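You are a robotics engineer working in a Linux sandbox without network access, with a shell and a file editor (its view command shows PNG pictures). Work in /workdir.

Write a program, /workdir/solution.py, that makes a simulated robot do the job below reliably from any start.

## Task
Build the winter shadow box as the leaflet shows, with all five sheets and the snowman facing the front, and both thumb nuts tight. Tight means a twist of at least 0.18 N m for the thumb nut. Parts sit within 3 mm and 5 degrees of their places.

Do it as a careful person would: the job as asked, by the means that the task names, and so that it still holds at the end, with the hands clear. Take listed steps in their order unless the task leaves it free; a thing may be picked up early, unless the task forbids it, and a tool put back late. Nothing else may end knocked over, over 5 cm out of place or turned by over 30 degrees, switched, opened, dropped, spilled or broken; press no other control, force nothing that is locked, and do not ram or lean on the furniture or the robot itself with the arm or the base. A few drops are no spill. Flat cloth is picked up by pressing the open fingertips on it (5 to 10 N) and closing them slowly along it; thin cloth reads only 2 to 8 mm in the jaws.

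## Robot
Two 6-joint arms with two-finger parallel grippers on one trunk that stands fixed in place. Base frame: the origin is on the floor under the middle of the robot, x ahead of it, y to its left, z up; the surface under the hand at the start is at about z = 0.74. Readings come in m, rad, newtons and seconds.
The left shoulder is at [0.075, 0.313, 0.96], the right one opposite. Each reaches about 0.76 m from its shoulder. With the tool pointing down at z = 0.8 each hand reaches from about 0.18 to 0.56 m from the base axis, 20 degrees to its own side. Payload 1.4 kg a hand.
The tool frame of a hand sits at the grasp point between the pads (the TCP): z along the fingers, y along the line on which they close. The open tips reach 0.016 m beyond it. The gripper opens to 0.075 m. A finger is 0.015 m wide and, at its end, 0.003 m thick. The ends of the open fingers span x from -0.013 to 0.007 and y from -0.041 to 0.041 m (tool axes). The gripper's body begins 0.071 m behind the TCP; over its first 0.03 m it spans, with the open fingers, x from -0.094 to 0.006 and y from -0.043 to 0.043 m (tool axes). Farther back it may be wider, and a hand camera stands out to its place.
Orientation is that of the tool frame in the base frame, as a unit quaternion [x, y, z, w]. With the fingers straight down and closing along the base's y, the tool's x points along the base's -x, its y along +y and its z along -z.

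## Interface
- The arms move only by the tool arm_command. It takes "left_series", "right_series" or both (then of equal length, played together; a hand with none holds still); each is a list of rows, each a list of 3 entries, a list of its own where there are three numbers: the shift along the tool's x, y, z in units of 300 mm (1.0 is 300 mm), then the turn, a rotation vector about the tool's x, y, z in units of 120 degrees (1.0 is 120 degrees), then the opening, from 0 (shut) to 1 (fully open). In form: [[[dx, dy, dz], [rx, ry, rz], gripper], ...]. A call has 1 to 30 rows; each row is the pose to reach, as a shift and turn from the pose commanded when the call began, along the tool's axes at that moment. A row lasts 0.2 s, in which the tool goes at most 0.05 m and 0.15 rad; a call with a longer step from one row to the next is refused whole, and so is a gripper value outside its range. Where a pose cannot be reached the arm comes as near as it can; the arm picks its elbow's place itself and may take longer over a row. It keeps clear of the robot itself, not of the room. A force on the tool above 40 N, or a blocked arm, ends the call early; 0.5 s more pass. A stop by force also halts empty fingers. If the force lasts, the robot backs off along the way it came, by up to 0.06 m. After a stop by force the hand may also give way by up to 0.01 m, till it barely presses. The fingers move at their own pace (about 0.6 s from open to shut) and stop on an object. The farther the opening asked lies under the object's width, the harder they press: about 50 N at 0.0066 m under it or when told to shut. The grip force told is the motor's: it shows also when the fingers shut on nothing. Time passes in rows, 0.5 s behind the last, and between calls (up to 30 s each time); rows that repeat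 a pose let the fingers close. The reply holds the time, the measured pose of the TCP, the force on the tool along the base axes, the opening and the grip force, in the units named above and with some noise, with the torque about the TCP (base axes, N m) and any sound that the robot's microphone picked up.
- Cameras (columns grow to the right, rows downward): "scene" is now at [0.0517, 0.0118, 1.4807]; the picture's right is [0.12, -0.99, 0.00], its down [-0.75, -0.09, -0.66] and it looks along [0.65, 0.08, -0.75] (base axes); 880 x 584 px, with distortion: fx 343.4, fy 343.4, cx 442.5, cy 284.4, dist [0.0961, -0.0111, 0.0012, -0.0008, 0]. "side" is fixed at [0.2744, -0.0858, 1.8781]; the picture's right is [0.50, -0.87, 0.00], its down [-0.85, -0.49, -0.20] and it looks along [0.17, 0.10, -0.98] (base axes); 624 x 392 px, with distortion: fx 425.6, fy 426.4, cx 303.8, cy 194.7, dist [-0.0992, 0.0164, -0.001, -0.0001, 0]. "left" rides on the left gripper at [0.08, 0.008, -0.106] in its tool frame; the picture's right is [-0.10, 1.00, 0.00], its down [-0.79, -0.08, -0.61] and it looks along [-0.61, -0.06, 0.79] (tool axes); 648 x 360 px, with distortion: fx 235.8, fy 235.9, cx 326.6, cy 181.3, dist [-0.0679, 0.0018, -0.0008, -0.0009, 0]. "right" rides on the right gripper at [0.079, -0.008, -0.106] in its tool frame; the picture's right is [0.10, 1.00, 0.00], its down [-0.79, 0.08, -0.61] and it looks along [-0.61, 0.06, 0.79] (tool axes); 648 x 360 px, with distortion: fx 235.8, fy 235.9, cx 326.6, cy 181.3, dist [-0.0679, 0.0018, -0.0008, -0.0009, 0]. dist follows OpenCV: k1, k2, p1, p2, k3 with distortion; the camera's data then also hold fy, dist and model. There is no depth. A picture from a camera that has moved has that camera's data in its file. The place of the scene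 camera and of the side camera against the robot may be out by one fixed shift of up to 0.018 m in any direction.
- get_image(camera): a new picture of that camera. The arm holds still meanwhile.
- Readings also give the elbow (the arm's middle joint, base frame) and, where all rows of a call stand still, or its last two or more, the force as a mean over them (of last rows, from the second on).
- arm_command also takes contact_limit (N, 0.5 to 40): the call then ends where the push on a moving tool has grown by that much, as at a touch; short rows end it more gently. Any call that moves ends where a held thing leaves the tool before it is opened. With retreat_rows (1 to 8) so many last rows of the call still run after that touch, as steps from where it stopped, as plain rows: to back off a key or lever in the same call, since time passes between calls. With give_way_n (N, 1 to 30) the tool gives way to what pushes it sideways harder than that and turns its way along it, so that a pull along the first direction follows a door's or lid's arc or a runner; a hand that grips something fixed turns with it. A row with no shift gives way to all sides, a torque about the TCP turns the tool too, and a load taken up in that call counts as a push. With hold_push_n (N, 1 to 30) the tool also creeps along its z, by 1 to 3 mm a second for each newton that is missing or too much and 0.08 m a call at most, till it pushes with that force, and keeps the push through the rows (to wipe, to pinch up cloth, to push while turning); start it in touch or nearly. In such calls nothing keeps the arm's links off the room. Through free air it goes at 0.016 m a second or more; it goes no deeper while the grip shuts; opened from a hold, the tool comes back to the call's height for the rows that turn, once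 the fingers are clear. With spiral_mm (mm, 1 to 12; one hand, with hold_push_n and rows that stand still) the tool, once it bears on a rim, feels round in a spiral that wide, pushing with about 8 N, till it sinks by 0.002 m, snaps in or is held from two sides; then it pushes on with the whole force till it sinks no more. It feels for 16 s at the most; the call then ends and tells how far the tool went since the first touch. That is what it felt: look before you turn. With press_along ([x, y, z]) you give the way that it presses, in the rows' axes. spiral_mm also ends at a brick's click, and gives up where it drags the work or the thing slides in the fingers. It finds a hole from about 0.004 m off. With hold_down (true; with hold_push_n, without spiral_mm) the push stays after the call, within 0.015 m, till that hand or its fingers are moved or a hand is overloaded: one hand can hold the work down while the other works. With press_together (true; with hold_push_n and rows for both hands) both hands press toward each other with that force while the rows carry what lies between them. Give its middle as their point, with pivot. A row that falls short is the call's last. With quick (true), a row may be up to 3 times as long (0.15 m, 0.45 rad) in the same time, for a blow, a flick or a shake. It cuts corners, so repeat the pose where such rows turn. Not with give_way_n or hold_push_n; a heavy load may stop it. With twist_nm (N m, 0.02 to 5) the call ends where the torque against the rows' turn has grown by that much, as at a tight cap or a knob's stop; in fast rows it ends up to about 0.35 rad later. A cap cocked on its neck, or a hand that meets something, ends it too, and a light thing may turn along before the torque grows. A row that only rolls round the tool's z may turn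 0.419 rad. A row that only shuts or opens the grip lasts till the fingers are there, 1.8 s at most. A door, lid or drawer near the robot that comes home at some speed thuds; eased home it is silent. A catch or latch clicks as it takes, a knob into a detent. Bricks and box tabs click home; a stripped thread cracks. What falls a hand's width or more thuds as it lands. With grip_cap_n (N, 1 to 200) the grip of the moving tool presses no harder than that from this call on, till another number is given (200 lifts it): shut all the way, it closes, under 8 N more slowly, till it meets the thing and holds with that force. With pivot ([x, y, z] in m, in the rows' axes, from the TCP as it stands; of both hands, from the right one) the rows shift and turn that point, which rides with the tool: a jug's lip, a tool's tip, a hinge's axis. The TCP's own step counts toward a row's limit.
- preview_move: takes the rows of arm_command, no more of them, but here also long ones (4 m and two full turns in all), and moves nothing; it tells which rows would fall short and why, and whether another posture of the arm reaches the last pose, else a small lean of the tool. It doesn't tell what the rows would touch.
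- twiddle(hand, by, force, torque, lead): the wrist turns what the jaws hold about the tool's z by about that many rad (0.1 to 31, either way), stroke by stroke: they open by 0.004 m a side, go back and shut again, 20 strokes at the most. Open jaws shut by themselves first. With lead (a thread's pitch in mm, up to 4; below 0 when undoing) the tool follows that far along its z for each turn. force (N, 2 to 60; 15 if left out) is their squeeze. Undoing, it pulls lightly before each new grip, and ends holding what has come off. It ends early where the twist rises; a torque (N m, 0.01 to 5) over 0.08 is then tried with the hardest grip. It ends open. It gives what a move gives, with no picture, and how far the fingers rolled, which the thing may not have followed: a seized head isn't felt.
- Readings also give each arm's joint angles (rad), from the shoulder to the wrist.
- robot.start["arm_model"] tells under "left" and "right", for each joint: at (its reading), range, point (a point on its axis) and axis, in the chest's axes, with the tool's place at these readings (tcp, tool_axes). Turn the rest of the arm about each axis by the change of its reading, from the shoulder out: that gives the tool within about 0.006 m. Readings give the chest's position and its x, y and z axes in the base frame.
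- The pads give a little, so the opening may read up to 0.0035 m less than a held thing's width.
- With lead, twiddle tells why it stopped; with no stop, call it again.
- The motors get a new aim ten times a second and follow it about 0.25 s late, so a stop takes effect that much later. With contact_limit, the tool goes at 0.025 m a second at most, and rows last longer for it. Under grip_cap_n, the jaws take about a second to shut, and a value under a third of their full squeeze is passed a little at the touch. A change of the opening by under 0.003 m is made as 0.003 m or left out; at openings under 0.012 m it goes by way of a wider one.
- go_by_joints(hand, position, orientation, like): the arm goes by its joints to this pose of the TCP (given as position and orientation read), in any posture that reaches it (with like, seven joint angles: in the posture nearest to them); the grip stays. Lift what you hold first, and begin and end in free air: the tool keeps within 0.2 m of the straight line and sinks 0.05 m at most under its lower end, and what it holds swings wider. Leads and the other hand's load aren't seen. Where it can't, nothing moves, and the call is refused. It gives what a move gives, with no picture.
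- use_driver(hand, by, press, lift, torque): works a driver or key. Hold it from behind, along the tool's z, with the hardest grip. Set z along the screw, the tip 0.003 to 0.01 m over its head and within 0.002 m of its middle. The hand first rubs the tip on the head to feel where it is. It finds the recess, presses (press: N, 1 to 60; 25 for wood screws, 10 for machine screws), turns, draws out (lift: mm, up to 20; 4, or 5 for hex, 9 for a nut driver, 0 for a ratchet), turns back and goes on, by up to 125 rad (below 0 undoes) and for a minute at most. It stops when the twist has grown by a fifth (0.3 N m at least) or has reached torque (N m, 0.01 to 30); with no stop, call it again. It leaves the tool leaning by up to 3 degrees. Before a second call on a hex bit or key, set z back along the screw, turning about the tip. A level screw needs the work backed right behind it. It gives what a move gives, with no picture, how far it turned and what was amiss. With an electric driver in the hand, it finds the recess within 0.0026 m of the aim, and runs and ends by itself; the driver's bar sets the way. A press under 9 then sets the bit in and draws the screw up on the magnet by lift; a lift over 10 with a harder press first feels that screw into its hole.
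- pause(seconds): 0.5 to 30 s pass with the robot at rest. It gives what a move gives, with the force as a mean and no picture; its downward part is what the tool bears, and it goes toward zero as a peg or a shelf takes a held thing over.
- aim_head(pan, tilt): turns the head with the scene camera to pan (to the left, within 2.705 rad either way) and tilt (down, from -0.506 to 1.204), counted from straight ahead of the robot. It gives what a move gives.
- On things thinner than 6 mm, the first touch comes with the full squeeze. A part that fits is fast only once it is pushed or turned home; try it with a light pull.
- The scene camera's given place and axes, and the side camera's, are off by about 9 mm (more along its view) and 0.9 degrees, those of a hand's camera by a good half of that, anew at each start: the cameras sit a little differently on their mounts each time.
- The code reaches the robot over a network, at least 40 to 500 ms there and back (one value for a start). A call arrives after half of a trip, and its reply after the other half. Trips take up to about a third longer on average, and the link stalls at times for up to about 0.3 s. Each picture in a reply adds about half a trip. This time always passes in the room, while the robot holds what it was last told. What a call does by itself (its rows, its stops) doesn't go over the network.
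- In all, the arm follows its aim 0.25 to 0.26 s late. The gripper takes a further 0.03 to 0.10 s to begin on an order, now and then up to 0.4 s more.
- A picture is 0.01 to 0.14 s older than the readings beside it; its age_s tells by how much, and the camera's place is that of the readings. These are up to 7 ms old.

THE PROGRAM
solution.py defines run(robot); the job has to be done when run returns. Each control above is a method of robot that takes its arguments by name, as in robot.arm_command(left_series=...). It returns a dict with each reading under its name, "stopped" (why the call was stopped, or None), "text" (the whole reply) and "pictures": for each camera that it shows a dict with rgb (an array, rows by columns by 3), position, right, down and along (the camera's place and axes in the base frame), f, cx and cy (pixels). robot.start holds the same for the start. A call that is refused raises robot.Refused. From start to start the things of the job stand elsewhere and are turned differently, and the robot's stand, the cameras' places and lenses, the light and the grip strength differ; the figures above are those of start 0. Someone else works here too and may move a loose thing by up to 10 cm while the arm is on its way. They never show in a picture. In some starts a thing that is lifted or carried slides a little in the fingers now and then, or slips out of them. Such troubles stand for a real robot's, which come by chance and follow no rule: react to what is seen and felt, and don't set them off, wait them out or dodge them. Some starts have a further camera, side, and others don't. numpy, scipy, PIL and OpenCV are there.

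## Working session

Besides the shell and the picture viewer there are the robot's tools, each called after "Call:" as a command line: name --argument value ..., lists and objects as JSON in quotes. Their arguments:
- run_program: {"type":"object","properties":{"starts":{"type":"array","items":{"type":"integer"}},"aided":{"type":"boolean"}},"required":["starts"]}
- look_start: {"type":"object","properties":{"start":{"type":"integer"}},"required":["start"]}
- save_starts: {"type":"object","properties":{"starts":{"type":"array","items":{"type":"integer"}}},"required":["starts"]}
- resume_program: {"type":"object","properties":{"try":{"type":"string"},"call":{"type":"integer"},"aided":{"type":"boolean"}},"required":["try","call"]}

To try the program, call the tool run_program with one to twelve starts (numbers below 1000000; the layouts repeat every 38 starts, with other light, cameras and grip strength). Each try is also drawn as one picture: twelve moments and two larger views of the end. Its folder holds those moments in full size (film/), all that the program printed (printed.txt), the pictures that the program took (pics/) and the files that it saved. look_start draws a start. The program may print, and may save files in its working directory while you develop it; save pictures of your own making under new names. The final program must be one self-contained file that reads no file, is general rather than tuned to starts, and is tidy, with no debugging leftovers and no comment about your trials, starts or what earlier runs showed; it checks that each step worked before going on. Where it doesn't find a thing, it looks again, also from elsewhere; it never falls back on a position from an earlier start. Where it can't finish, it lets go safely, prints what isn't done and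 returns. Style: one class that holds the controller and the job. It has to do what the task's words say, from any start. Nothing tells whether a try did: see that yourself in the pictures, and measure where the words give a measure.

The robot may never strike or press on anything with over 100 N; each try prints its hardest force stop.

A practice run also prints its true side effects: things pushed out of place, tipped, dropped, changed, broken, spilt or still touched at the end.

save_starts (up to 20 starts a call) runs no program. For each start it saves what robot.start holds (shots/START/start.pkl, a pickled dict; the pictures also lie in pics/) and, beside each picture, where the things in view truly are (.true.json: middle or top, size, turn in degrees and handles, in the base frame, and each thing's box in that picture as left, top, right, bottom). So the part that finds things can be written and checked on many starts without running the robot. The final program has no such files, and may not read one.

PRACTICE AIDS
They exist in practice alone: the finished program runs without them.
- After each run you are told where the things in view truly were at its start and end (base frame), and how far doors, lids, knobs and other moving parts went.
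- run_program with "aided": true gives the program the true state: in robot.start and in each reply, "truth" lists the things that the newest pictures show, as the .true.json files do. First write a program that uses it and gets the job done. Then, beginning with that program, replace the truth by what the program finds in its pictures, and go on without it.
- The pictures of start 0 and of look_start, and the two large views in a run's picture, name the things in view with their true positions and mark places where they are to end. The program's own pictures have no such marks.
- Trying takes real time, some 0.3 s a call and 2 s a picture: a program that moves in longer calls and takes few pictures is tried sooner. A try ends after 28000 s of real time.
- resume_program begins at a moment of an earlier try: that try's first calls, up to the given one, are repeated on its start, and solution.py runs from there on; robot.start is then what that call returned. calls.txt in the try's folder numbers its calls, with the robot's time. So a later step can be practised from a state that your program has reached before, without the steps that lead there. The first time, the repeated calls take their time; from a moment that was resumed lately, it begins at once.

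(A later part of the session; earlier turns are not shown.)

```bash
cd /workdir && cat src/c_vision.py src/e_control.py
```

```text
# ---------------------------------------------------------------- pictures

def make_view(picture):
    left, _, right = np.linalg.svd(np.array([picture["right"], picture["down"], picture["along"]], float).T)
    rgb = np.asarray(picture["rgb"])
    return SimpleNamespace(
        rgb=rgb, soft=cv2.GaussianBlur(np.sqrt(rgb.astype(np.float32) + 12), (0, 0), 0.6),
        pose=pose(picture["position"], left @ right), size=np.array(rgb.shape[1::-1]),
        focus=np.array([picture["f"], picture.get("fy", picture["f"])]),
        centre=np.array([picture["cx"], picture["cy"]]), dist=picture.get("dist", [0] * 5),
        covered=np.zeros(rgb.shape[:2], np.uint8))


def to_pixels(view, seen):
    """Pixels of points that are given in the camera's axes."""
    depth = np.maximum(seen[..., 2], 1e-3)
    x, y = np.clip(seen[..., 0] / depth, -2, 2), np.clip(seen[..., 1] / depth, -2, 2)
    k1, k2, p1, p2, k3 = view.dist
    r2 = np.minimum(x * x + y * y, 4.2)
    k = 1 + r2 * (k1 + r2 * (k2 + r2 * k3))
    return np.stack([x * k + 2 * p1 * x * y + p2 * (r2 + 2 * x * x),
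                     y * k + p1 * (r2 + 2 * y * y) + 2 * p2 * x * y], -1) * view.focus + view.centre


def project(view, points):
    return to_pixels(view, apply(inv(view.pose), points))


def rays(view, pixels):
    """Base-frame directions through the pixels."""
    pixels = np.asarray(pixels, float)
    seen = np.concatenate([(pixels - view.centre) / view.focus, np.ones_like(pixels[..., :1])], -1)
    for _ in range(20):
        seen[..., :2] += (pixels - to_pixels(view, seen)) / view.focus
    return unit(seen @ view.pose[:3, :3].T)


def at_height(view, pixels, z):
    way = rays(view, pixels)
    return view.pose[:3, 3] + way * (z - view.pose[2, 3]) / np.minimum(way[..., 2:], -1e-3)


def lookup(view, image, pixels):
    """Nearest-pixel values of a map; zero outside the picture."""
    index = np.rint(pixels).astype(int)
    inside = ((index >= 0) & (index < view.size)).all(-1)
    index = np.clip(index, 0, view.size - 1)
    return image[index[..., 1], index[..., 0]] * inside


def in_sight(view, points, solids=()):
    """Which points lie in the picture, hidden neither by the robot nor by one of the solids."""
    seen = apply(inv(view.pose), points)
    pixels = to_pixels(view, seen)
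    good = (seen[:, 2] > 0.02) & (np.abs(seen[:, :2]) < 1.8 * seen[:, 2:]).all(1)
    good &= ((pixels > 3) & (pixels < view.size - 4)).all(1) & (lookup(view, view.covered, pixels) == 0)
    for frame, low, high in solids:
        back = inv(frame)
        start = apply(back, points)
        way = apply(back, view.pose[:3, 3]) - start + 1e-12
        a, b = (low + 3e-4 - start) / way, (high - 3e-4 - start) / way
        enter, leave = np.minimum(a, b).max(1), np.maximum(a, b).min(1)
        good &= ~((enter < leave) & (leave > 0) & (enter < 1))
    return good


def cover(view, points, margin):
    """Marks the convex body with these corners as blocking the view."""
    seen = apply(inv(view.pose), points)
    seen = seen[seen[:, 2] > 0.005]
    if len(seen) > 2:
        hull = cv2.convexHull(np.rint(to_pixels(view, seen)).astype(np.int32))
        cv2.fillConvexPoly(view.covered, hull, 1)
        cv2.polylines(view.covered, [hull], True, 1, 2 * margin)


def visible(view, outline, solids):
    """The rows of an outline that show, with their pixels and the edges' normals in the picture."""
    facing = ((view.pose[:3, 3] - outline[:, :3]) * outline[:, 6:]).sum(1) >= 0
    outline = outline[facing & in_sight(view, outline[:, :3], solids)]
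    pixels = project(view, outline[:, :3])
    along = unit(project(view, outline[:, :3] + 1e-3 * outline[:, 3:6]) - pixels)
    return outline[:, :3], pixels, along[:, ::-1] * [1, -1]


def probe(view, pixels, normals, reach):
    """Distance along each normal to the likeliest edge within reach, and the weight that edge deserves."""
    steps = np.arange(-reach - 1, reach + 1.01, 0.5)
    profile = 0
    for aside in (-1, 0, 1):
        at = (pixels + aside * normals[:, ::-1] * [1, -1])[:, None] + normals[:, None] * steps[:, None]
        profile = profile + cv2.remap(view.soft, at.astype(np.float32), None, cv2.INTER_LINEAR,
                                      borderMode=cv2.BORDER_REPLICATE) / 3
    slope = np.linalg.norm(profile[:, 2:] - profile[:, :-2], axis=-1)
    before, middle, after, steps = slope[:, :-2], slope[:, 1:-1], slope[:, 2:], steps[2:-2]
    merit = ((middle > before) & (middle >= after)) * np.minimum(middle, 0.8) * np.exp(-1.4 * (steps / reach) ** 2)
    best = np.arange(len(pixels)), merit.argmax(1)
    bend = np.minimum(before[best] - 2 * middle[best] + after[best], -1e-6)
    offsets = steps[best[1]] + np.clip(0.25 * (before[best] - after[best]) / bend, -0.5, 0.5)
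    return offsets, np.clip((middle[best] - 0.08) / 0.25, 0, 1) * (merit[best] > 0)


def fit_pose(views, outline_of, start, spread_of_start, solids=(), own=(), reaches=(6, 4, 3, 2, 2)):
    """Fits a rigid thing to the edges in some views.

    outline_of(eye) gives its outline for a viewpoint in its own frame, own are its solids, and spread_of_start
    tells how far it may be from the start pose along and about its own axes.
    """
    T, prior = start, np.diag(1 / np.square(spread_of_start))
    found = SimpleNamespace(pose=start, match=0.0, count=0, information=np.zeros((6, 6)))
    for reach in reaches:
        rows = []
        for view in views:
            outline = moved(T, outline_of(apply(inv(T), view.pose[:3, 3])))
            points, pixels, normals = visible(view, outline, list(solids) + moved_solids(T, own))
            if len(points):
                pull = np.stack([((project(view, points + 1e-5 * axis) - pixels) * normals).sum(1) / 1e-5
                                 for axis in T[:3, :3].T], 1)
                rows.append(np.c_[pull, np.cross(apply(inv(T), points), pull), *probe(view, pixels, normals, reach)])
        if not rows:
            return found
        rows = np.vstack(rows)
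        J, offsets, strength = rows[:, :6], rows[:, 6], rows[:, 7]
        step, home = np.zeros(6), untwist(inv(T) @ start)
        for _ in range(6):
            miss = offsets - J @ step
            weights = strength / (1 + (4 * miss / reach) ** 2) ** 2
            information = J.T @ (J * weights[:, None])
            step = np.linalg.solve(information + prior, J.T @ (weights * offsets) + prior @ home)
        T = T @ twist(step)
        found = SimpleNamespace(pose=T, match=float(np.mean((np.abs(miss) < 0.8) & (strength > 0.1))),
                                count=len(J), information=information)
    return found


def edge_maps(view):
    """For eight directions of the normal, how much each pixel stands out as an edge."""
    soft = cv2.GaussianBlur(view.soft, (0, 0), 0.8)
    gx, gy = cv2.Sobel(soft, -1, 1, 0) / 8, cv2.Sobel(soft, -1, 0, 1) / 8
    maps = []
    for a in np.arange(8) * math.pi / 8:
        c, s = np.float32(math.cos(a)), np.float32(math.sin(a))
        edge = np.linalg.norm(gx * c + gy * s, axis=2) - 1.5 * np.linalg.norm(gy * c - gx * s, axis=2)
        edge = cv2.dilate(np.clip(edge, 0, 0.3) * (view.covered == 0), np.ones((3, 3), np.uint8))
        maps.append(cv2.GaussianBlur(edge, (0, 0), 1.5) - 0.7 * cv2.GaussianBlur(edge, (0, 0), 8))
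    return np.array(maps)


def edge_scores(view, maps, seen, normals):
    """The mean edge merit of each of several placings of the same outline points, given in the camera's axes."""
    bins = np.rint(np.arctan2(normals[:, 1], normals[:, 0]) * 8 / math.pi).astype(int) % 8
    pixels = to_pixels(view, seen)
    return sum(lookup(view, maps[k], pixels[:, bins == k]).sum(1) for k in range(8)) / max(1, len(bins))


def swing_onto(view, outline, solids, span=0.15):
    """Turns the view's camera by up to span so that a known outline falls best on the picture's edges."""
    points, _, normals = visible(view, outline, solids)
    across = np.arange(-span, span + 1e-6, 0.013)
    turns = Rotation.from_rotvec(list(itertools.product(across, across, np.linspace(-0.7, 0.7, 9) * span)))
    seen = np.einsum("nj,kji->kni", apply(inv(view.pose), points[::2]), turns.as_matrix())
    best = edge_scores(view, edge_maps(view), seen, normals[::2]).argmax()
    view.pose = view.pose @ pose(R=turns[int(best)].as_matrix())


# ---------------------------------------------------------------- the controller and the job

# The calibration holds for each arm: joint offsets, joint play, the shoulder's twist and the camera's twist.
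# Behind both arms stand x, y and yaw of the box.
BLOCK = {"left": 0, "right": 24}
ARM_MEAN = np.r_[np.zeros(6), -3e-3, -1.7e-3, -0.5e-3, np.zeros(15)]
ARM_SPREAD = np.r_[0.012, 0.02, 0.02, 0.06, 0.05, 0.03, [0.7e-3] * 6, [0.015] * 3, [0.02] * 3, [0.005] * 3, [0.008] * 3]


class Trouble(Exception):
    """A step cannot be done from where things are now."""


class ShadowBoxBuilder:
    def __init__(self, robot):
        self.robot = robot
        self.reading = robot.start
        self.table = 0.74
        self.state = np.r_[ARM_MEAN, ARM_MEAN, 0, 0, 0]
        self.doubt = np.diag(np.r_[ARM_SPREAD, ARM_SPREAD, 1e-4, 1e-4, 1e-4] ** 2)
        self.arms = {}
        for hand in SIDE:
            tool = self.read_tool(hand)
            self.arms[hand] = SimpleNamespace(
                sent=tool, q=self.read_joints(hand), play=np.zeros(6), jaw=self.opening(hand), load=None,
                eye=inv(tool) @ make_view(robot.start["pictures"][hand]).pose)
        self.things = {}
        self.back = math.inf

    # ------------------------------------------------------------ readings and calibration

    def read_tool(self, hand):
        return pose(self.reading[hand + "_position"],
                    Rotation.from_quat(self.reading[hand + "_orientation"]).as_matrix())

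    def read_joints(self, hand):
        """The motors' angles, sharpened by the finer reading of the tool's pose."""
        q = np.delete(self.reading[hand + "_joint angles"], 2)
        T, points, axes = skeleton(hand, q)
        weights = np.repeat([5.0, 0.8], 3)
        rows = np.vstack([jacobian(T, points, axes) * weights[:, None], np.eye(6)])
        miss = untwist(inv(T) @ self.read_tool(hand)) * weights
        return q + np.linalg.lstsq(rows, np.r_[miss, np.zeros(6)], rcond=None)[0]

    def opening(self, hand):
        return self.reading[hand + "_opening"]

    def errors(self, hand):
        return self.state[BLOCK[hand]:BLOCK[hand] + 24].reshape(4, 6)

    def mount(self, hand):
        shoulder = pose(SHOULDER * [1, SIDE[hand], 1])
        return shoulder @ twist(self.errors(hand)[2]) @ inv(shoulder)

    def joints(self, hand):
        """The joints' true angles."""
        offsets, play = self.errors(hand)[:2]
        return self.arms[hand].q + offsets + play * self.arms[hand].play

    def tool(self, hand, q=None):
        return self.mount(hand) @ forward(hand, self.joints(hand) if q is None else q)

    def eye(self, hand):
        return self.arms[hand].eye @ twist(self.errors(hand)[3])

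    def solve(self, hand, T):
        return inverse(hand, inv(self.mount(hand)) @ T)

    def reserve(self, hand, T):
        """The room that the joints have left at a tool pose; below zero it is out of reach."""
        return slack(self.solve(hand, T) - self.errors(hand)[0]) - 0.03

    @property
    def box(self):
        return pose((self.state[48], self.state[49], self.table), rz(self.state[50]))

    def learn(self, measure, noise):
        """One step of an iterated Kalman filter; measure() gives the miss and its slope at the present state."""
        before = self.state.copy()
        for _ in range(3):
            miss, slope = measure()
            gain = self.doubt @ slope.T @ np.linalg.inv(slope @ self.doubt @ slope.T + noise)
            self.state = before + gain @ (miss + slope @ (self.state - before))
        self.doubt = self.doubt - gain @ slope @ self.doubt
        self.doubt = (self.doubt + self.doubt.T) / 2

    def loosen_box(self, shift, turn):
        self.doubt[48:, 48:] += np.diag([shift, shift, turn]) ** 2

    def box_in_camera(self, hand):
        """Where the hand's camera should see the box, and how that twists with the state."""
        first, mount, box = BLOCK[hand], self.mount(hand), self.box
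        T, points, axes = skeleton(hand, self.joints(hand))
        camera = mount @ T @ self.eye(hand)
        slope = np.zeros((6, len(self.state)))
        joints = jacobian(box, apply(mount, points), axes @ mount[:3, :3].T)
        slope[:, first:first + 12] = -np.hstack([joints, joints * self.arms[hand].play])
        for column, frame in ((12, pose(apply(mount, points[0]))), (18, camera)):
            slope[:3, first + column:first + column + 3] = -box[:3, :3].T @ frame[:3, :3]
            slope[:, first + column + 3:first + column + 6] = -jacobian(box, frame[:3, 3], frame[:3, :3].T)
        slope[:2, 48:50], slope[5, 50] = box[:2, :2].T, 1
        return inv(camera) @ box, slope

    # ------------------------------------------------------------ moving

    def note(self, reply):
        self.reading = reply
        for hand, arm in self.arms.items():
            self.follow(arm, self.read_joints(hand))

    @staticmethod
    def follow(arm, q):
        arm.play, arm.q = np.clip(arm.play + (q - arm.q) / PLAY, -1, 1), q

    def send(self, series, **options):
        """Plays poses, given as the readings count them, to the motors. Tells whether all of them ran."""
        rows = {}
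        for hand, poses in series.items():
            arm = self.arms[hand]
            steps = [untwist(inv(arm.sent) @ T) for T in poses]
            rows[hand + "_series"] = [[list(step[:3] / 0.3), list(step[3:] / (120 * DEG)), min(1.0, arm.jaw / JAW)]
                                      for step in steps]
        reply = self.robot.arm_command(**rows, **options)
        self.note(reply)
        for hand, poses in series.items():
            self.arms[hand].sent = poses[-1]
        if reply["stopped"] or "short" in reply["text"]:
            print("DBG stop", reply["stopped"], [l for l in reply["text"].split("\n") if l.split(":")[0] not in reply])
            for hand in series:
                self.regain(hand)
            return False
        return True

    def regain(self, hand):
        """After a call that ended early or steered itself, makes the commanded pose a known one again."""
        here = self.read_tool(hand)
        self.note(self.robot.go_by_joints(hand=hand, position=list(here[:3, 3]), like=self.reading[hand + "_joint angles"],
                                          orientation=list(Rotation.from_matrix(here[:3, :3]).as_quat())))
        self.arms[hand].sent = here

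    def commands(self, hand, path):
        """Motor angles that carry the joints along a path of true angles in spite of friction and play."""
        arm = self.arms[hand]
        offsets, play = self.errors(hand)[:2]
        lead = inverse(hand, arm.sent) - arm.q
        push = np.clip(lead / np.where(lead > 0, LAG_UP, LAG_DOWN), -1, 1)
        last, result = self.joints(hand), []
        for q in path:
            push, last = np.clip(push + (q - last) / 0.002, -1, 1), q
            result.append(q - offsets + push * (np.where(push > 0, LAG_UP, LAG_DOWN) - play))
        return result

    def play_out(self, commands, **options):
        """Sends motor angles for one hand or both, with rows put in between where a step is too long."""
        last = {hand: self.arms[hand].sent for hand in commands}
        series = {hand: [] for hand in commands}
        for row in zip(*commands.values()):
            goals = {hand: forward(hand, np.clip(q, Q_LOW, Q_HIGH)) for hand, q in zip(commands, row)}
            ways = {hand: between(last[hand], goals[hand], 0.047, 0.14) for hand in commands}
            for hand, way in ways.items():
                series[hand] += way + way[-1:] * (max(map(len, ways.values())) - len(way))
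            last = goals
        count = max(map(len, series.values()))
        return all(self.send({hand: poses[k:k + 30] for hand, poses in series.items()}, **options)
                   for k in range(0, count, 30))

    def drive(self, paths, **options):
        commands = {hand: self.commands(hand, path) for hand, path in paths.items()}
        for hand, path in paths.items():
            for q in path[:-3]:
                self.follow(self.arms[hand], q - self.errors(hand)[0])
        return self.play_out(commands, **options)

    def straight(self, hand, goal, step=0.015, turn=0.07, start=None, **options):
        way = between(self.tool(hand) if start is None else start, goal, step, turn)
        if min(self.reserve(hand, T) for T in way[-1:] + way[len(way) // 2:][:1]) < -0.03:
            raise Trouble(f"the {hand} hand does not reach {goal[:3, 3].round(3)}")
        return self.drive({hand: [self.solve(hand, T) for T in way]}, **options)

    def grip(self, hand, opening, force=200):
        self.arms[hand].jaw = opening
        self.send({hand: [self.arms[hand].sent]}, grip_cap_n=force)
        return self.opening(hand)
```

```bash
cd /workdir && cat src/f_look.py lib.py common.py t13.py
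```

```text
    # ------------------------------------------------------------ looking

    def view_of(self, camera, picture):
        """A view whose pose is calibrated, and in which the robot's own parts are marked."""
        view = make_view(picture)
        view.camera = camera
        if camera in SIDE:
            view.pose = self.tool(camera) @ self.eye(camera)
        self.mark_robot(view)
        return view

    def mark_robot(self, view):
        view.covered[:] = 0
        for hand in SIDE:
            T, own = self.tool(hand), hand == view.camera
            for block in hand_blocks(hand, self.opening(hand))[:9 if own else None]:
                cover(view, apply(T, spread(block, 0.03)), 3 if own else 5)
            if not own:
                joints = apply(self.mount(hand), skeleton(hand, self.joints(hand))[1])
                cube = 0.04 * np.array(list(itertools.product((-1, 1), repeat=3)))
                for a, b in zip(joints[1:4], joints[2:5]):
                    cover(view, np.vstack([a + cube, b + cube]), 2)

    def snap(self, camera):
        return self.view_of(camera, self.robot.get_image(camera=camera)["pictures"][camera])

    def calibrate_eye(self, hand):
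        """Finds how the camera sits on its hand, from the outline of the open fingers."""
        view, outline = self.snap(hand), finger_outline(self.opening(hand))
        view.covered[:] = 0
        tool = self.tool(hand)
        fits = [fit_pose([view], lambda eye: outline, tool @ pose(np.array(shift) * 4 * MM), [0.012] * 3 + [0.02] * 3,
                         reaches=(10, 7, 5, 3, 2, 2)) for shift in itertools.product((-1, 1), repeat=3)]
        best = max(fits, key=lambda fit: fit.match)
        if best.match < 0.8:
            return False
        seen = inv(view.pose) @ best.pose

        def measure():
            eye, slope = self.eye(hand), np.zeros((6, len(self.state)))
            slope[:3, BLOCK[hand] + 18:BLOCK[hand] + 21] = -eye[:3, :3]
            slope[:, BLOCK[hand] + 21:BLOCK[hand] + 24] = -jacobian(np.eye(4), eye[:3, 3], eye[:3, :3].T)
            return untwist(eye @ seen), slope

        self.learn(measure, 0.3 * np.linalg.inv(best.information + np.eye(6)))
        return True

    def sight_box(self, view, search=False):
        """Finds the box in a view and corrects the view's pose by it; a hand's view also teaches the calibration."""
        outline, box, solids = np.vstack([FRAME_OUTLINE, BOARD_OUTLINE]), self.box, self.solids()
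        believed = view.pose
        if search:
            swing_onto(view, moved(box, outline), solids)
        tried = [(8, 6, 4, 3, 2, 2), (4, 3, 2, 2)] if search else [(5, 4, 3, 2, 2), (3, 2, 2)]
        fit = max((fit_pose([view], lambda eye: outline, box, [0.02] * 3 + [0.08] * 3, solids, reaches=reaches)
                   for reaches in tried), key=lambda fit: fit.match)
        if fit.match < 0.72 or fit.count < 70:
            view.pose = believed
            return False
        seen = inv(view.pose) @ fit.pose
        view.pose = box @ inv(seen)
        if view.camera in SIDE:
            def measure():
                expected, slope = self.box_in_camera(view.camera)
                return untwist(inv(expected) @ seen), slope

            noise = 2 * np.linalg.inv(fit.information + np.eye(6)) + np.diag([0.5 * MM] * 3 + [0.002] * 3) ** 2
            self.learn(measure, noise)
            view.pose = self.box @ inv(seen)
        return True

import glob
for _f in sorted(glob.glob('/workdir/src/[a-d]_*.py')): exec(compile(open(_f).read(),_f,'exec'))
import pickle,time
from common import grid,save,start,truth
np.set_printoptions(precision=2,suppress=True,linewidth=200)
def tcp_of(rd,h): return pose(rd[h+'_position'],Rotation.from_quat(rd[h+'_orientation']).as_matrix())
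def draw(v,pts,s=3,col=(255,0,0),im=None):
    if im is None: im=cv2.resize(v.rgb,None,fx=s,fy=s,interpolation=cv2.INTER_CUBIC)
    for u in project(v,pts): cv2.circle(im,tuple(((u+.5)*s-.5).round().astype(int).tolist()),1,col,-1)
    return im
def load_class(extra=''):
    src=''.join(open(f).read() for f in sorted(glob.glob('/workdir/src/[e-x]_*.py')))+extra
    open('/tmp/cls.py','w').write(src); exec(compile(src,'/tmp/cls.py','exec'),globals()); return ShadowBoxBuilder
def replay(run,fy,extra='',verbose=False):
    st,rec,log=pickle.load(open(f'runs/{run}/rec.pkl','rb')); cur=[None]
    b=load_class(extra)(SimpleNamespace(start=st,get_image=lambda camera:cur[0])); b.state[48:50]=.513,fy
    return b,cur,rec
import pickle, json, numpy as np, cv2
def K(p): return np.array([[p['f'],0,p['cx']],[0,p.get('fy',p['f']),p['cy']],[0,0,1.]])
def Rc(p): return np.array([p['right'],p['down'],p['along']],float)
def proj(p,X):
    X=np.asarray(X,float); c=(X-np.asarray(p['position']))@Rc(p).T
    x=c[...,0]/c[...,2]; y=c[...,1]/c[...,2]; r2=x*x+y*y
    k1,k2,p1,p2,k3=p['dist']; d=1+r2*(k1+r2*(k2+r2*k3))
    xd=x*d+2*p1*x*y+p2*(r2+2*x*x); yd=y*d+p1*(r2+2*y*y)+2*p2*x*y
    return np.stack([p['f']*xd+p['cx'],p['fy']*yd+p['cy']],-1)
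def ortho(p,x0,x1,y0,y1,z,res):
    xs=np.arange(x1,x0,-res); ys=np.arange(y1,y0,-res)
    X=np.stack(np.broadcast_arrays(xs[:,None],ys[None,:],z),-1)
    uv=proj(p,X).astype(np.float32)
    return cv2.remap(p['rgb'],uv[...,0],uv[...,1],cv2.INTER_CUBIC)
def start(i): return pickle.load(open(f'/workdir/shots/{i}/start.pkl','rb'))
def truth(i,c='scene'): return json.load(open(f'/workdir/shots/{i}/pics/000_{c}.true.json'))['things']
def grid(ims,n):
    h=max(i.shape[0] for i in ims); w=max(i.shape[1] for i in ims)
    ims=[cv2.copyMakeBorder(i,0,h-i.shape[0],0,w-i.shape[1],cv2.BORDER_CONSTANT) for i in ims]
    while len(ims)%n: ims.append(np.zeros_like(ims[0]))
    return np.vstack([np.hstack(ims[j:j+n]) for j in range(0,len(ims),n)])
def save(name,rgb): cv2.imwrite('/workdir/v/'+name+'.png',np.ascontiguousarray(rgb[...,::-1]))
from lib import *
extra='''
    def solids(self): return moved_solids(self.box,FRAME_SOLIDS+BOARD_SOLIDS+[solid((x-2,165,9),(x+2,305,109)) for x in RAILS_X/MM])
'''
keep={}
for run,fy in(('010_start7',.138),('008_start2',-.012),('008_start19',.038)):
    b,cur,rec=replay(run,fy,extra); n={'left':0,'right':0}; errs=[]; keep[run]=[]
    for tag,cam,r,rd in rec:
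        if cam=='scene': continue
        b.note(rd); cur[0]=r
        if tag=='jaw':
            if rd[cam+'_opening']>.07: print(b.calibrate_eye(cam),b.errors(cam)[3]*1000)
            continue
        v=b.snap(cam); p=v.pose
        if tag in('frame','rack'):
            ok=b.sight_box(v,search=n[cam]<3); n[cam]+=ok; e=untwist(inv(v.pose)@p)
            errs.append(f'{np.linalg.norm(e[:3])*1000:.1f}/{np.linalg.norm(e[3:])*1000:.0f}' if ok else 'X')
        keep[run].append((tag,v,r['truth']))
    print(*errs); print((b.state[:48].reshape(2,24)*1000).round().astype(int))
pickle.dump(keep,open('close.pkl','wb'))
```

View /workdir/start0/pics/000_scene.png

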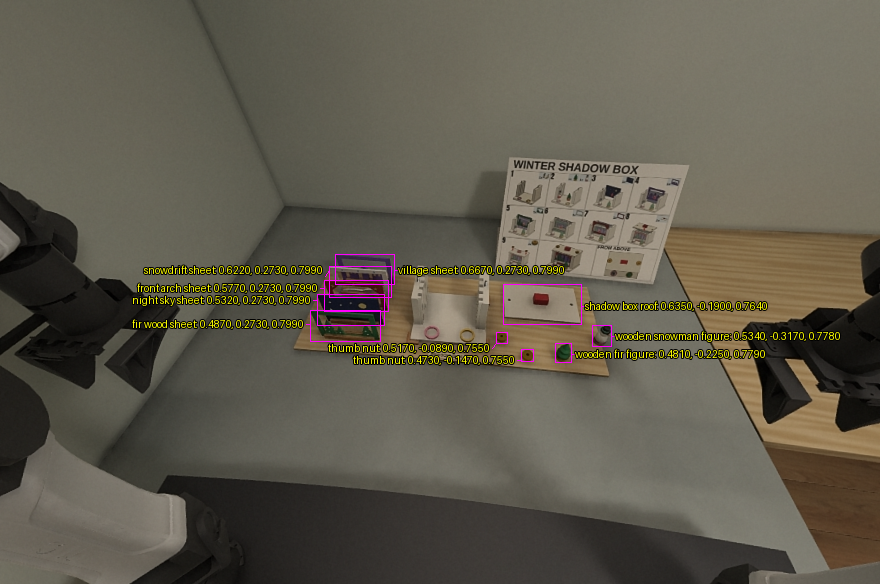

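```bash
cd /workdir && cat > t14.py <<'E'
from lib import *
keep=pickle.load(open('close.pkl','rb'))
for run,l in keep.items():
    from collections import Counter
    print(run,Counter((t,v.camera) for t,v,_ in l))
for t in truth(0): print(t)
E
python3 t14.py; cat e6.py | head -80
```

```text
010_start7 Counter({('frame', 'left'): 24, ('frame', 'right'): 24})
008_start2 Counter({('frame', 'left'): 22, ('frame', 'right'): 22, ('wooden snowman figure', 'right'): 6, ('rack', 'left'): 4, ('shadow box roof', 'right'): 3, ('wooden fir figure', 'right'): 2, ('thumb nut', 'right'): 2})
008_start19 Counter({('frame', 'left'): 22, ('frame', 'right'): 22, ('wooden snowman figure', 'right'): 5, ('rack', 'left'): 4, ('shadow box roof', 'right'): 3, ('wooden fir figure', 'right'): 2, ('thumb nut', 'right'): 2})
{'name': 'night sky sheet', 'centre': [0.532, 0.273, 0.799], 'size': [0.14, 0.004, 0.1], 'yaw': -90.0, 'tilt': 0, 'foot_top_z': [0.749, 0.849], 'box': [317, 294, 384, 325]}
{'name': 'village sheet', 'centre': [0.667, 0.273, 0.799], 'size': [0.14, 0.004, 0.1], 'yaw': -90.0, 'tilt': 0, 'foot_top_z': [0.749, 0.849], 'box': [335, 254, 394, 284]}
{'name': 'fir wood sheet', 'centre': [0.487, 0.273, 0.799], 'size': [0.14, 0.004, 0.1], 'yaw': -90.0, 'tilt': 0, 'foot_top_z': [0.749, 0.849], 'box': [310, 310, 380, 341]}
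{'name': 'snowdrift sheet', 'centre': [0.622, 0.273, 0.799], 'size': [0.14, 0.004, 0.1], 'yaw': -90.0, 'tilt': 0, 'foot_top_z': [0.749, 0.849], 'box': [329, 266, 391, 297]}
{'name': 'front arch sheet', 'centre': [0.577, 0.273, 0.799], 'size': [0.14, 0.004, 0.1], 'yaw': -90.0, 'tilt': 0, 'foot_top_z': [0.749, 0.849], 'box': [324, 280, 388, 311]}
{'name': 'shadow box roof', 'centre': [0.635, -0.19, 0.764], 'size': [0.184, 0.112, 0.03], 'yaw': -90.0, 'tilt': 0, 'foot_top_z': [0.749, 0.779], 'box': [503, 284, 581, 324]}
{'name': 'wooden snowman figure', 'centre': [0.534, -0.317, 0.778], 'size': [0.026, 0.026, 0.059], 'yaw': -35.0, 'tilt': 0, 'foot_top_z': [0.749, 0.808], 'box': [592, 325, 611, 346]}
{'name': 'wooden fir figure', 'centre': [0.481, -0.225, 0.779], 'size': [0.029, 0.029, 0.06], 'yaw': 16.0, 'tilt': 0, 'foot_top_z': [0.749, 0.809], 'box': [555, 343, 571, 362]}
{'name': 'thumb nut', 'centre': [0.517, -0.089, 0.755], 'size': [0.026, 0.026, 0.013], 'yaw': -142.0, 'tilt': 0, 'foot_top_z': [0.749, 0.762], 'box': [496, 332, 507, 343]}
{'name': 'thumb nut', 'centre': [0.473, -0.147, 0.755], 'size': [0.026, 0.026, 0.013], 'yaw': -92.0, 'tilt': 0, 'foot_top_z': [0.749, 0.762], 'box': [521, 349, 533, 361]}
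def run(robot):
    c=C(robot)
    try: body(robot,c)
    finally: c.dump()
def body(robot,c):
    np.set_printoptions(precision=1,suppress=True,linewidth=200); rng=np.random.default_rng(1)
    tr={t['name']:np.array(t['centre']) for t in robot.start['truth']}
    f=tr['night sky sheet']+[0.031,-0.235,0]
    def jmove(h,T):
        q0=inverse(h,c.goal[h]); q1=inverse(h,T); n=int(np.abs(q1-q0).max()/0.045)+1
        Ts=c.comp(h,[forward(h,q0+(q1-q0)*k/n) for k in range(1,n+1)]); Ts+=Ts[-1:]; c.goal[h]=T
        for k in range(0,len(Ts),30): c.send({h:Ts[k:k+30]})
    for h in SIDE:
        s=SIDE[h]; n=0
        jmove(h,pose([0.28,0.33*s,0.97],aim(0,0))); c.pic(h,'jaw')
        while n<24:
            X=f+[rng.uniform(-.05,.05),rng.uniform(-.08,.08),0.02]
            T=c.view(h,X,-s*rng.uniform(-40,110),rng.uniform(-10,60),rng.uniform(0.2,0.4),rng.uniform(10,32))
            cam=T@np.array([0.08,0,-0.106,1])
            if T[2,3]<(0.93 if T[0,3]>.33 else .87) or cam[2]<0.93 or cam[0]<.2 or slack(inverse(h,T))<.06: continue
            jmove(h,T); c.pic(h,'frame'); n+=1
        jmove(h,pose([0.28,0.33*s,0.97],aim(0,0)))
    h='right'
    robot.aim_head(pan=-0.2,tilt=0.8)
    T0=pose([0.45,-0.1,1.15],aim(10,100))
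    for r in(0,45,90,-45,-90):
        T=T0@pose(R=rz(math.radians(r)))
        print(r,slack(inverse(h,T)))
        if slack(inverse(h,T))>0.03: jmove(h,T); c.pic('scene','hand')
    jmove(h,pose([0.36,-0.1,0.9],aim(30,10)))
    for t in range(8):
        d=rng.choice([-1,1],6); base=inverse(h,c.sent[h]); q0=c.q(h)
        cmd=q0+d*np.where(d>0,UP,DN)*0.5
        for k in range(9):
            c.send({h:[forward(h,cmd)]}); c.log.append((cmd,c.q(h),inverse(h,c.tcp(h)))); cmd=cmd+d*(0.003 if t<4 else 0.006)
    c.dump()
```

```bash
cd /workdir && cat > t14.py <<'E'
from lib import *
keep=pickle.load(open('close.pkl','rb'))
def crop(v,X,r=0.045,n=300):
    # virtual camera looking at X, upright
    c=v.pose[:3,3]; z=unit(X-c); x=unit(np.cross(z,[0,0,1])); y=np.cross(z,x)
    g=np.linspace(-r,r,n); P=X+g[None,:,None]*x+g[:,None,None]*y
    uv=project(v,P).astype(np.float32)
    return cv2.remap(v.rgb,uv,None,cv2.INTER_CUBIC)
ims=[]
for run in('008_start2','008_start19'):
    for tag,v,tr in keep[run]:
        if tag in('frame','rack'): continue
        ts=[t for t in tr if t['name']==tag]
        if not ts: continue
        t=min(ts,key=lambda t:np.linalg.norm(project(v,np.array(t['centre']))-v.centre))
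        print(run,tag,t['centre'],t['yaw'],t['tilt'],(v.pose[:3,3]-t['centre']).round(3))
        ims.append(crop(v,np.array(t['centre']),0.1 if 'roof' in tag else .02 if 'nut' in tag else .04))
save('a',grid(ims,6))
E
python3 t14.py
```

```text
008_start2 shadow box roof [0.61, -0.267, 0.764] 77.0 0 [-0.18 -0.01  0.12]
008_start2 shadow box roof [0.61, -0.267, 0.764] 77.0 0 [-0.15 -0.1   0.07]
008_start2 shadow box roof [0.61, -0.267, 0.764] 77.0 0 [-0.19  0.06  0.11]
008_start2 wooden snowman figure [0.413, -0.155, 0.778] 6.0 0 [-0.08 -0.01  0.16]
008_start2 wooden snowman figure [0.413, -0.155, 0.778] 6.0 0 [-0.13 -0.01  0.09]
008_start2 wooden snowman figure [0.413, -0.155, 0.778] 6.0 0 [-0.1  -0.09  0.09]
008_start2 wooden snowman figure [0.413, -0.155, 0.778] 6.0 0 [-0.11  0.07  0.09]
008_start2 wooden snowman figure [0.413, -0.155, 0.778] 6.0 0 [-0.03  0.11  0.12]
008_start2 wooden snowman figure [0.413, -0.155, 0.778] 6.0 0 [ 0.01 -0.12  0.12]
008_start2 wooden fir figure [0.486, -0.223, 0.779] -143.0 0 [-0.13 -0.01  0.09]
008_start2 wooden fir figure [0.486, -0.223, 0.779] -143.0 0 [-0.1  -0.09  0.08]
008_start2 thumb nut [0.437, -0.212, 0.755] 90.0 0 [-0.09 -0.01  0.19]
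008_start2 thumb nut [0.472, -0.152, 0.755] 90.0 0 [-0.15 -0.14  0.15]
008_start19 shadow box roof [0.585, -0.19, 0.764] -90.0 0 [-0.16 -0.01  0.11]
008_start19 shadow box roof [0.585, -0.19, 0.764] -90.0 0 [-0.14 -0.09  0.05]
008_start19 shadow box roof [0.585, -0.19, 0.764] -90.0 0 [-0.17  0.06  0.11]
008_start19 wooden snowman figure [0.54, -0.378, 0.752] -14.0 95 [-0.12  0.06  0.11]
008_start19 wooden snowman figure [0.54, -0.378, 0.752] -14.0 95 [-0.09 -0.01  0.11]
008_start19 wooden snowman figure [0.54, -0.378, 0.752] -14.0 95 [-0.09  0.14  0.11]
008_start19 wooden snowman figure [0.54, -0.378, 0.752] -14.0 95 [-0.02  0.17  0.14]
008_start19 wooden snowman figure [0.54, -0.378, 0.752] -14.0 95 [ 0.01 -0.04  0.14]
008_start19 wooden fir figure [0.452, -0.212, 0.762] -171.0 101 [-0.1  -0.05  0.1 ]
008_start19 wooden fir figure [0.452, -0.212, 0.762] -171.0 101 [-0.07 -0.13  0.09]
008_start19 thumb nut [0.437, -0.162, 0.755] 90.0 0 [-0.08 -0.01  0.18]
008_start19 thumb nut [0.451, -0.156, 0.755] 90.0 0 [-0.12 -0.08  0.14]
```

View /workdir/v/a.png

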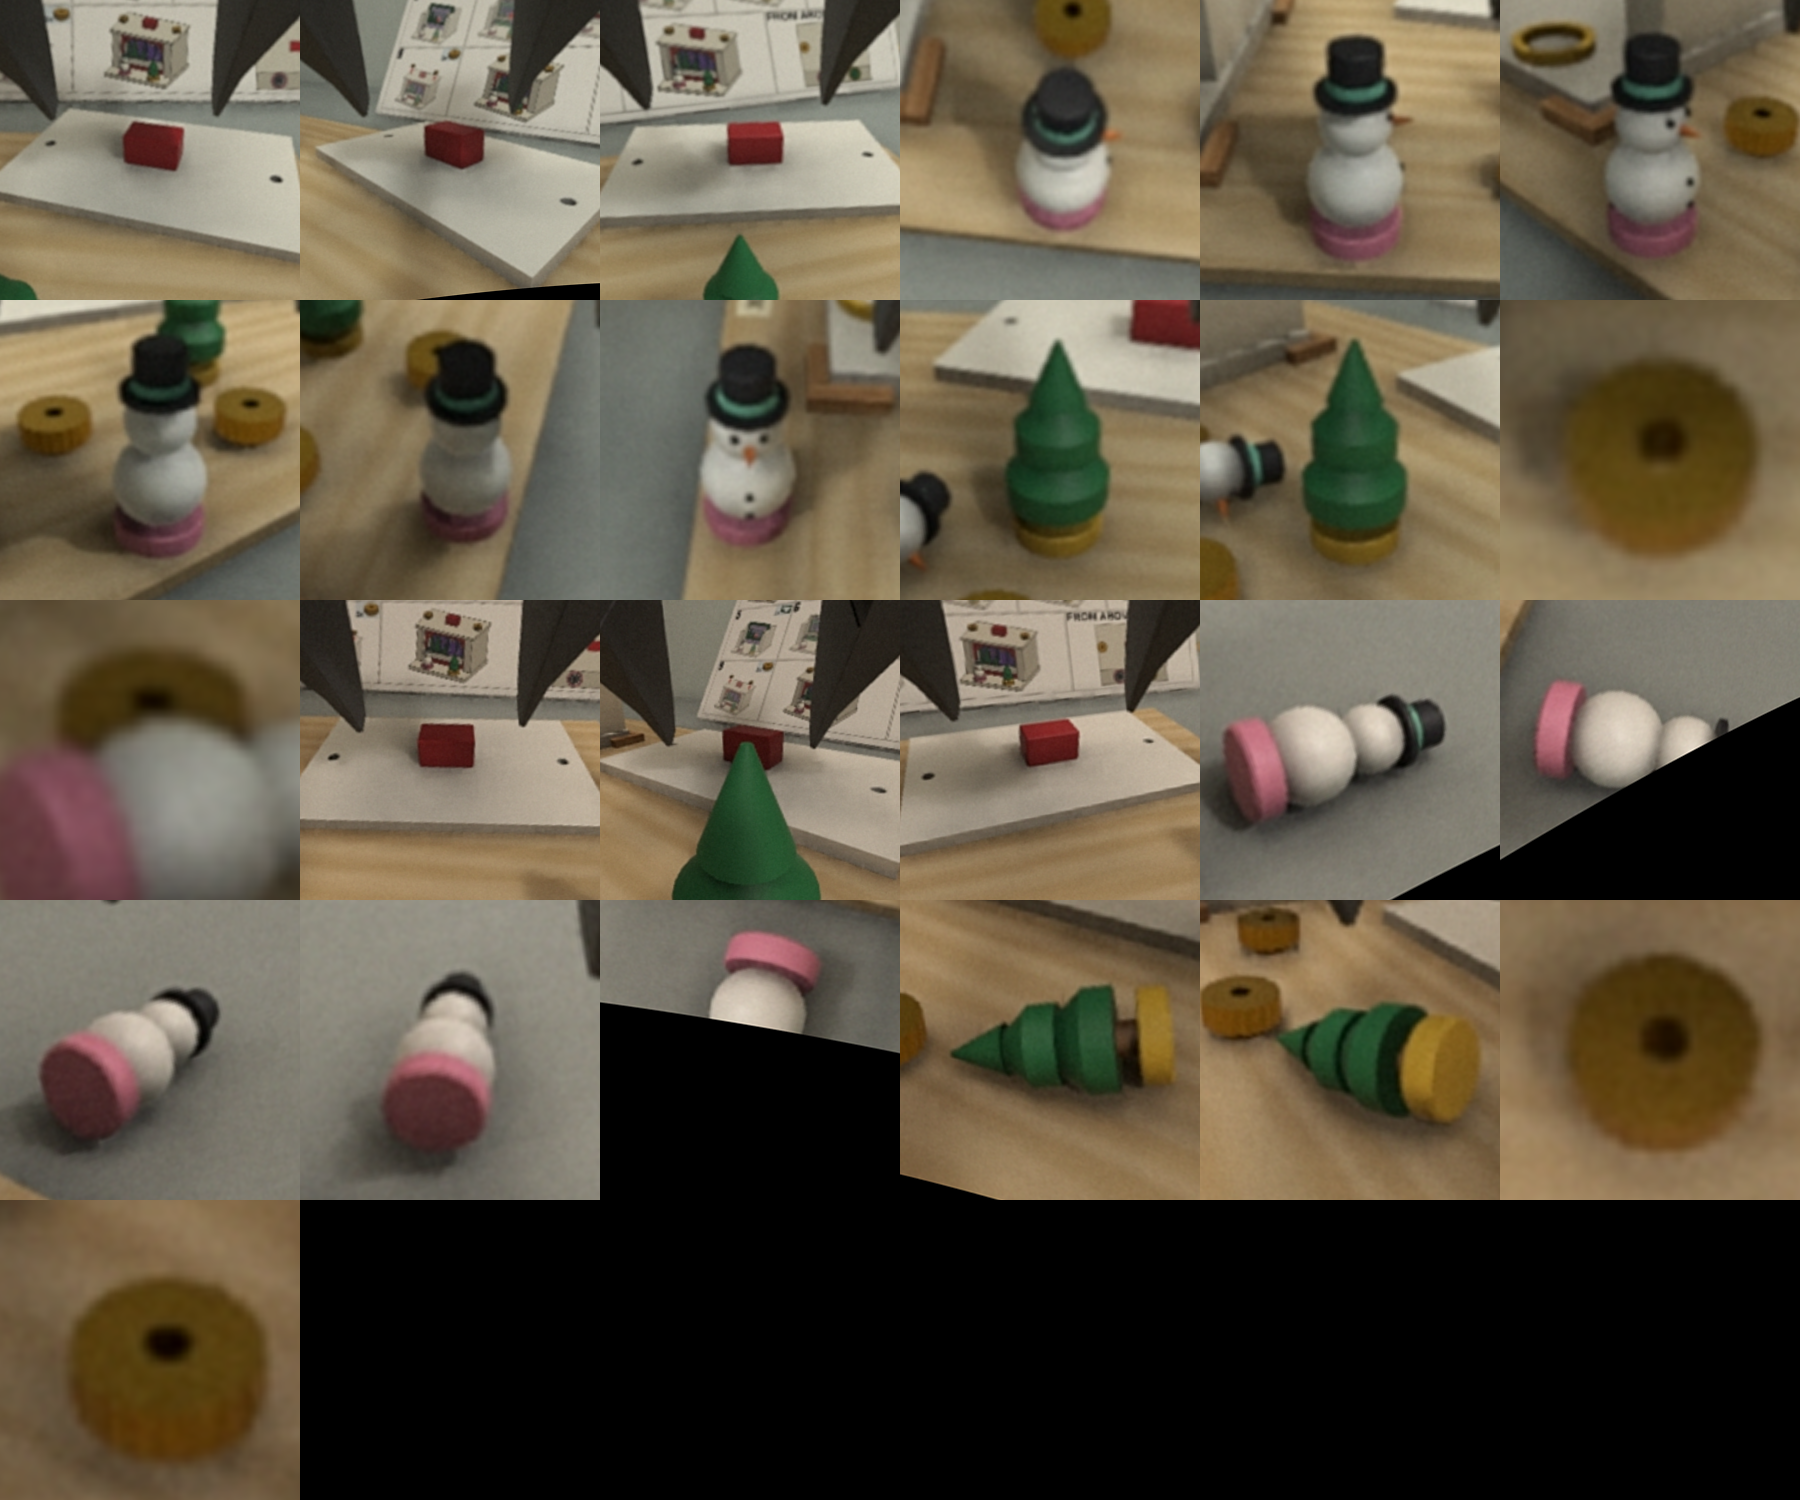

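```bash
cd /workdir && cat > t15.py <<'E'
from lib import *
import sys
keep=pickle.load(open('close.pkl','rb'))
def crop(v,X,pts,r=0.045,n=400):
    c=v.pose[:3,3]; z=unit(X-c); x=unit(np.cross(z,[0,0,1])); y=np.cross(z,x)
    g=np.linspace(-r,r,n); P=X+g[None,:,None]*x+g[:,None,None]*y
    im=cv2.remap(v.rgb,project(v,P).astype(np.float32),None,cv2.INTER_CUBIC)
    im=(255*(im/255.)**.7).astype(np.uint8)
    for p in pts:
        q=c+(p-c)*np.linalg.norm(X-c)/((p-c)@z)-X
        cv2.circle(im,(int(round((q@x/r+1)/2*(n-1))),int(round((q@y/r+1)/2*(n-1)))),1,(255,0,0),-1)
    return im
def snow(p):
    rb,hb,r1,c1,r2,c2,rbr,z0,z1,rband,z2,rh,H=p
    d=c2-c1; zn=c1+(d*d+r1*r1-r2*r2)/(2*d)
    return turned_model([(0,0,'p'),(rb,0,'p'),(rb,hb,'p')]+ball(c1,r1,max(hb,c1-r1+.01),zn,'w')+ball(c2,r2,zn,min(z0,c2+r2-.01),'w')+
      [(math.sqrt(max(r2**2-(z0-c2)**2,.1)),z0,'k'),(rbr,z0,'k'),(rbr,z1,'k'),(rband,z1,'t'),(rband,z2,'t'),(rh,z2,'k'),(rh,H,'k'),(0,H,'k')])
def fir(p):
    rb,hb,rt,z1,r1,z2,r1b,z3,r2,z4,r2b,z5,r3,H=p
    return turned_model([(0,0,'y'),(rb,0,'y'),(rb,hb,'y'),(rt,hb,'b'),(rt,z1,'g'),(r1,z1,'g'),(r1,z2,'g'),(r1b,z3,'g'),(r2,z3,'g'),(r2,z4,'g'),(r2b,z5,'g'),(r3,z5,'g'),(0,H,'g')])
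def nut(p):
    r,z0,H,rh=p
    return turned_model([(0,0,'a'),(6,0,'a'),(6,z0,'a'),(r,z0,'a'),(r,H,'b'),(rh,H,'k'),(0,H,'k')])
cfg={'wooden snowman figure':(snow,[12.6,7,13,19,9,38,10,46,48,7.7,51,6.7,59],59),'wooden fir figure':(fir,[12.6,7,4,13,14.5,20,9,28,11.3,34,6,41,8,60],60),'thumb nut':(nut,[13,3,13,3],13)}
ims=[]
for name,(fn,p,H) in cfg.items():
    p=np.array(p,float); obs=[]
    for run in('008_start2','008_start19'):
        for tag,v,tr in keep[run]:
            for t in tr:
                if t['name']!=name or v.camera!='right': continue
                X=np.array(t['centre']); d=np.linalg.norm(X-v.pose[:3,3])
                if d>0.23 or not in_sight(v,X[None]+[[0,0,.025],[0,0,-.02],[0,.03,0],[0,-.03,0]]).all(): continue
                best=None
                for a in (range(0,360,20) if t['tilt']>45 else [0]):
                    R=rz(a*DEG)@ry(t['tilt']*DEG); T=pose(X-R[:,2]*H/2*MM,R); m=fn(p)
                    f=fit_pose([v],lambda e:turned_outline(m,e),T,[.003]*3+([.1,.1,1e-4] if t['tilt']>45 else [.01,.01,1e-4]))
                    if best is None or f.match>best.match: best=f
                if best.match>.55: obs.append([v,best.pose,best.match,t['tilt']>45])
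    print(name,[round(o[2],2) for o in obs])
    def score(p):
        m=fn(p); s=0
        for v,T,_,_ in obs:
            pts,px,nr=visible(v,moved(T,turned_outline(m,apply(inv(T),v.pose[:3,3]))),[])
            o,w=probe(v,px,nr,2); s+=np.mean(w*np.exp(-(o/.6)**2))
        return s/len(obs)
    for it,st in enumerate((1,.6,.4,.3,.2,.2)):
        s0=score(p)
        for k in range(len(p)-(name!='thumb nut')):
            for e in(st,-st):
                q=p.copy(); q[k]+=e
                try: s=score(q)
                except ValueError: continue
                if s>s0: p,s0=q,s;break
        m=fn(p)
        for o in obs:
            f=fit_pose([o[0]],lambda e:turned_outline(m,e),o[1],[.001]*3+[.01,.01,1e-4],reaches=(2,2)); o[1]=f.pose;o[2]=f.match
    print(round(s0,3),p,[round(o[2],2) for o in obs])
    for v,T,_,_ in obs[:3]+obs[-2:]:
        ims.append(crop(v,apply(T,[0,0,H/2*MM]),visible(v,moved(T,turned_outline(m,apply(inv(T),v.pose[:3,3]))),[])[0],.02 if H<20 else .036,360))
save('a',grid(ims,5))
E
time python3 t15.py
```

```text
wooden snowman figure [0.77, 0.85, 0.81, 0.81, 0.8, 0.74, 0.81, 0.57, 0.7, 0.8, 0.58]
0.61 [12.6  8.  13.  19.   9.6 38.2 10.  45.8 48.1  7.5 51.   6.5 59. ] [0.76, 0.89, 0.84, 0.89, 0.86, 0.75, 0.88, 0.51, 0.81, 0.84, 0.65]
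wooden fir figure [0.65, 0.79, 0.75, 0.79, 0.86, 0.77, 0.65, 0.79, 0.74]
0.715 [12.6  6.8  2.5 13.  14.2 20.7  8.5 28.  11.1 35.8  6.6 40.9  8.  60. ] [0.8, 0.88, 0.85, 0.9, 0.91, 0.89, 0.81, 0.86, 0.85]
thumb nut [0.61, 0.66, 0.74, 0.66, 0.63, 0.77, 0.63, 0.7, 0.79, 0.75, 0.77, 0.7, 0.77]
0.703 [12.6  3.9 13.   3. ] [0.91, 0.8, 0.84, 0.91, 0.65, 0.92, 0.89, 0.88, 0.85, 0.92, 0.93, 0.89, 0.89]
real	0m24.311s
user	0m19.188s
sys	0m0.658s
```

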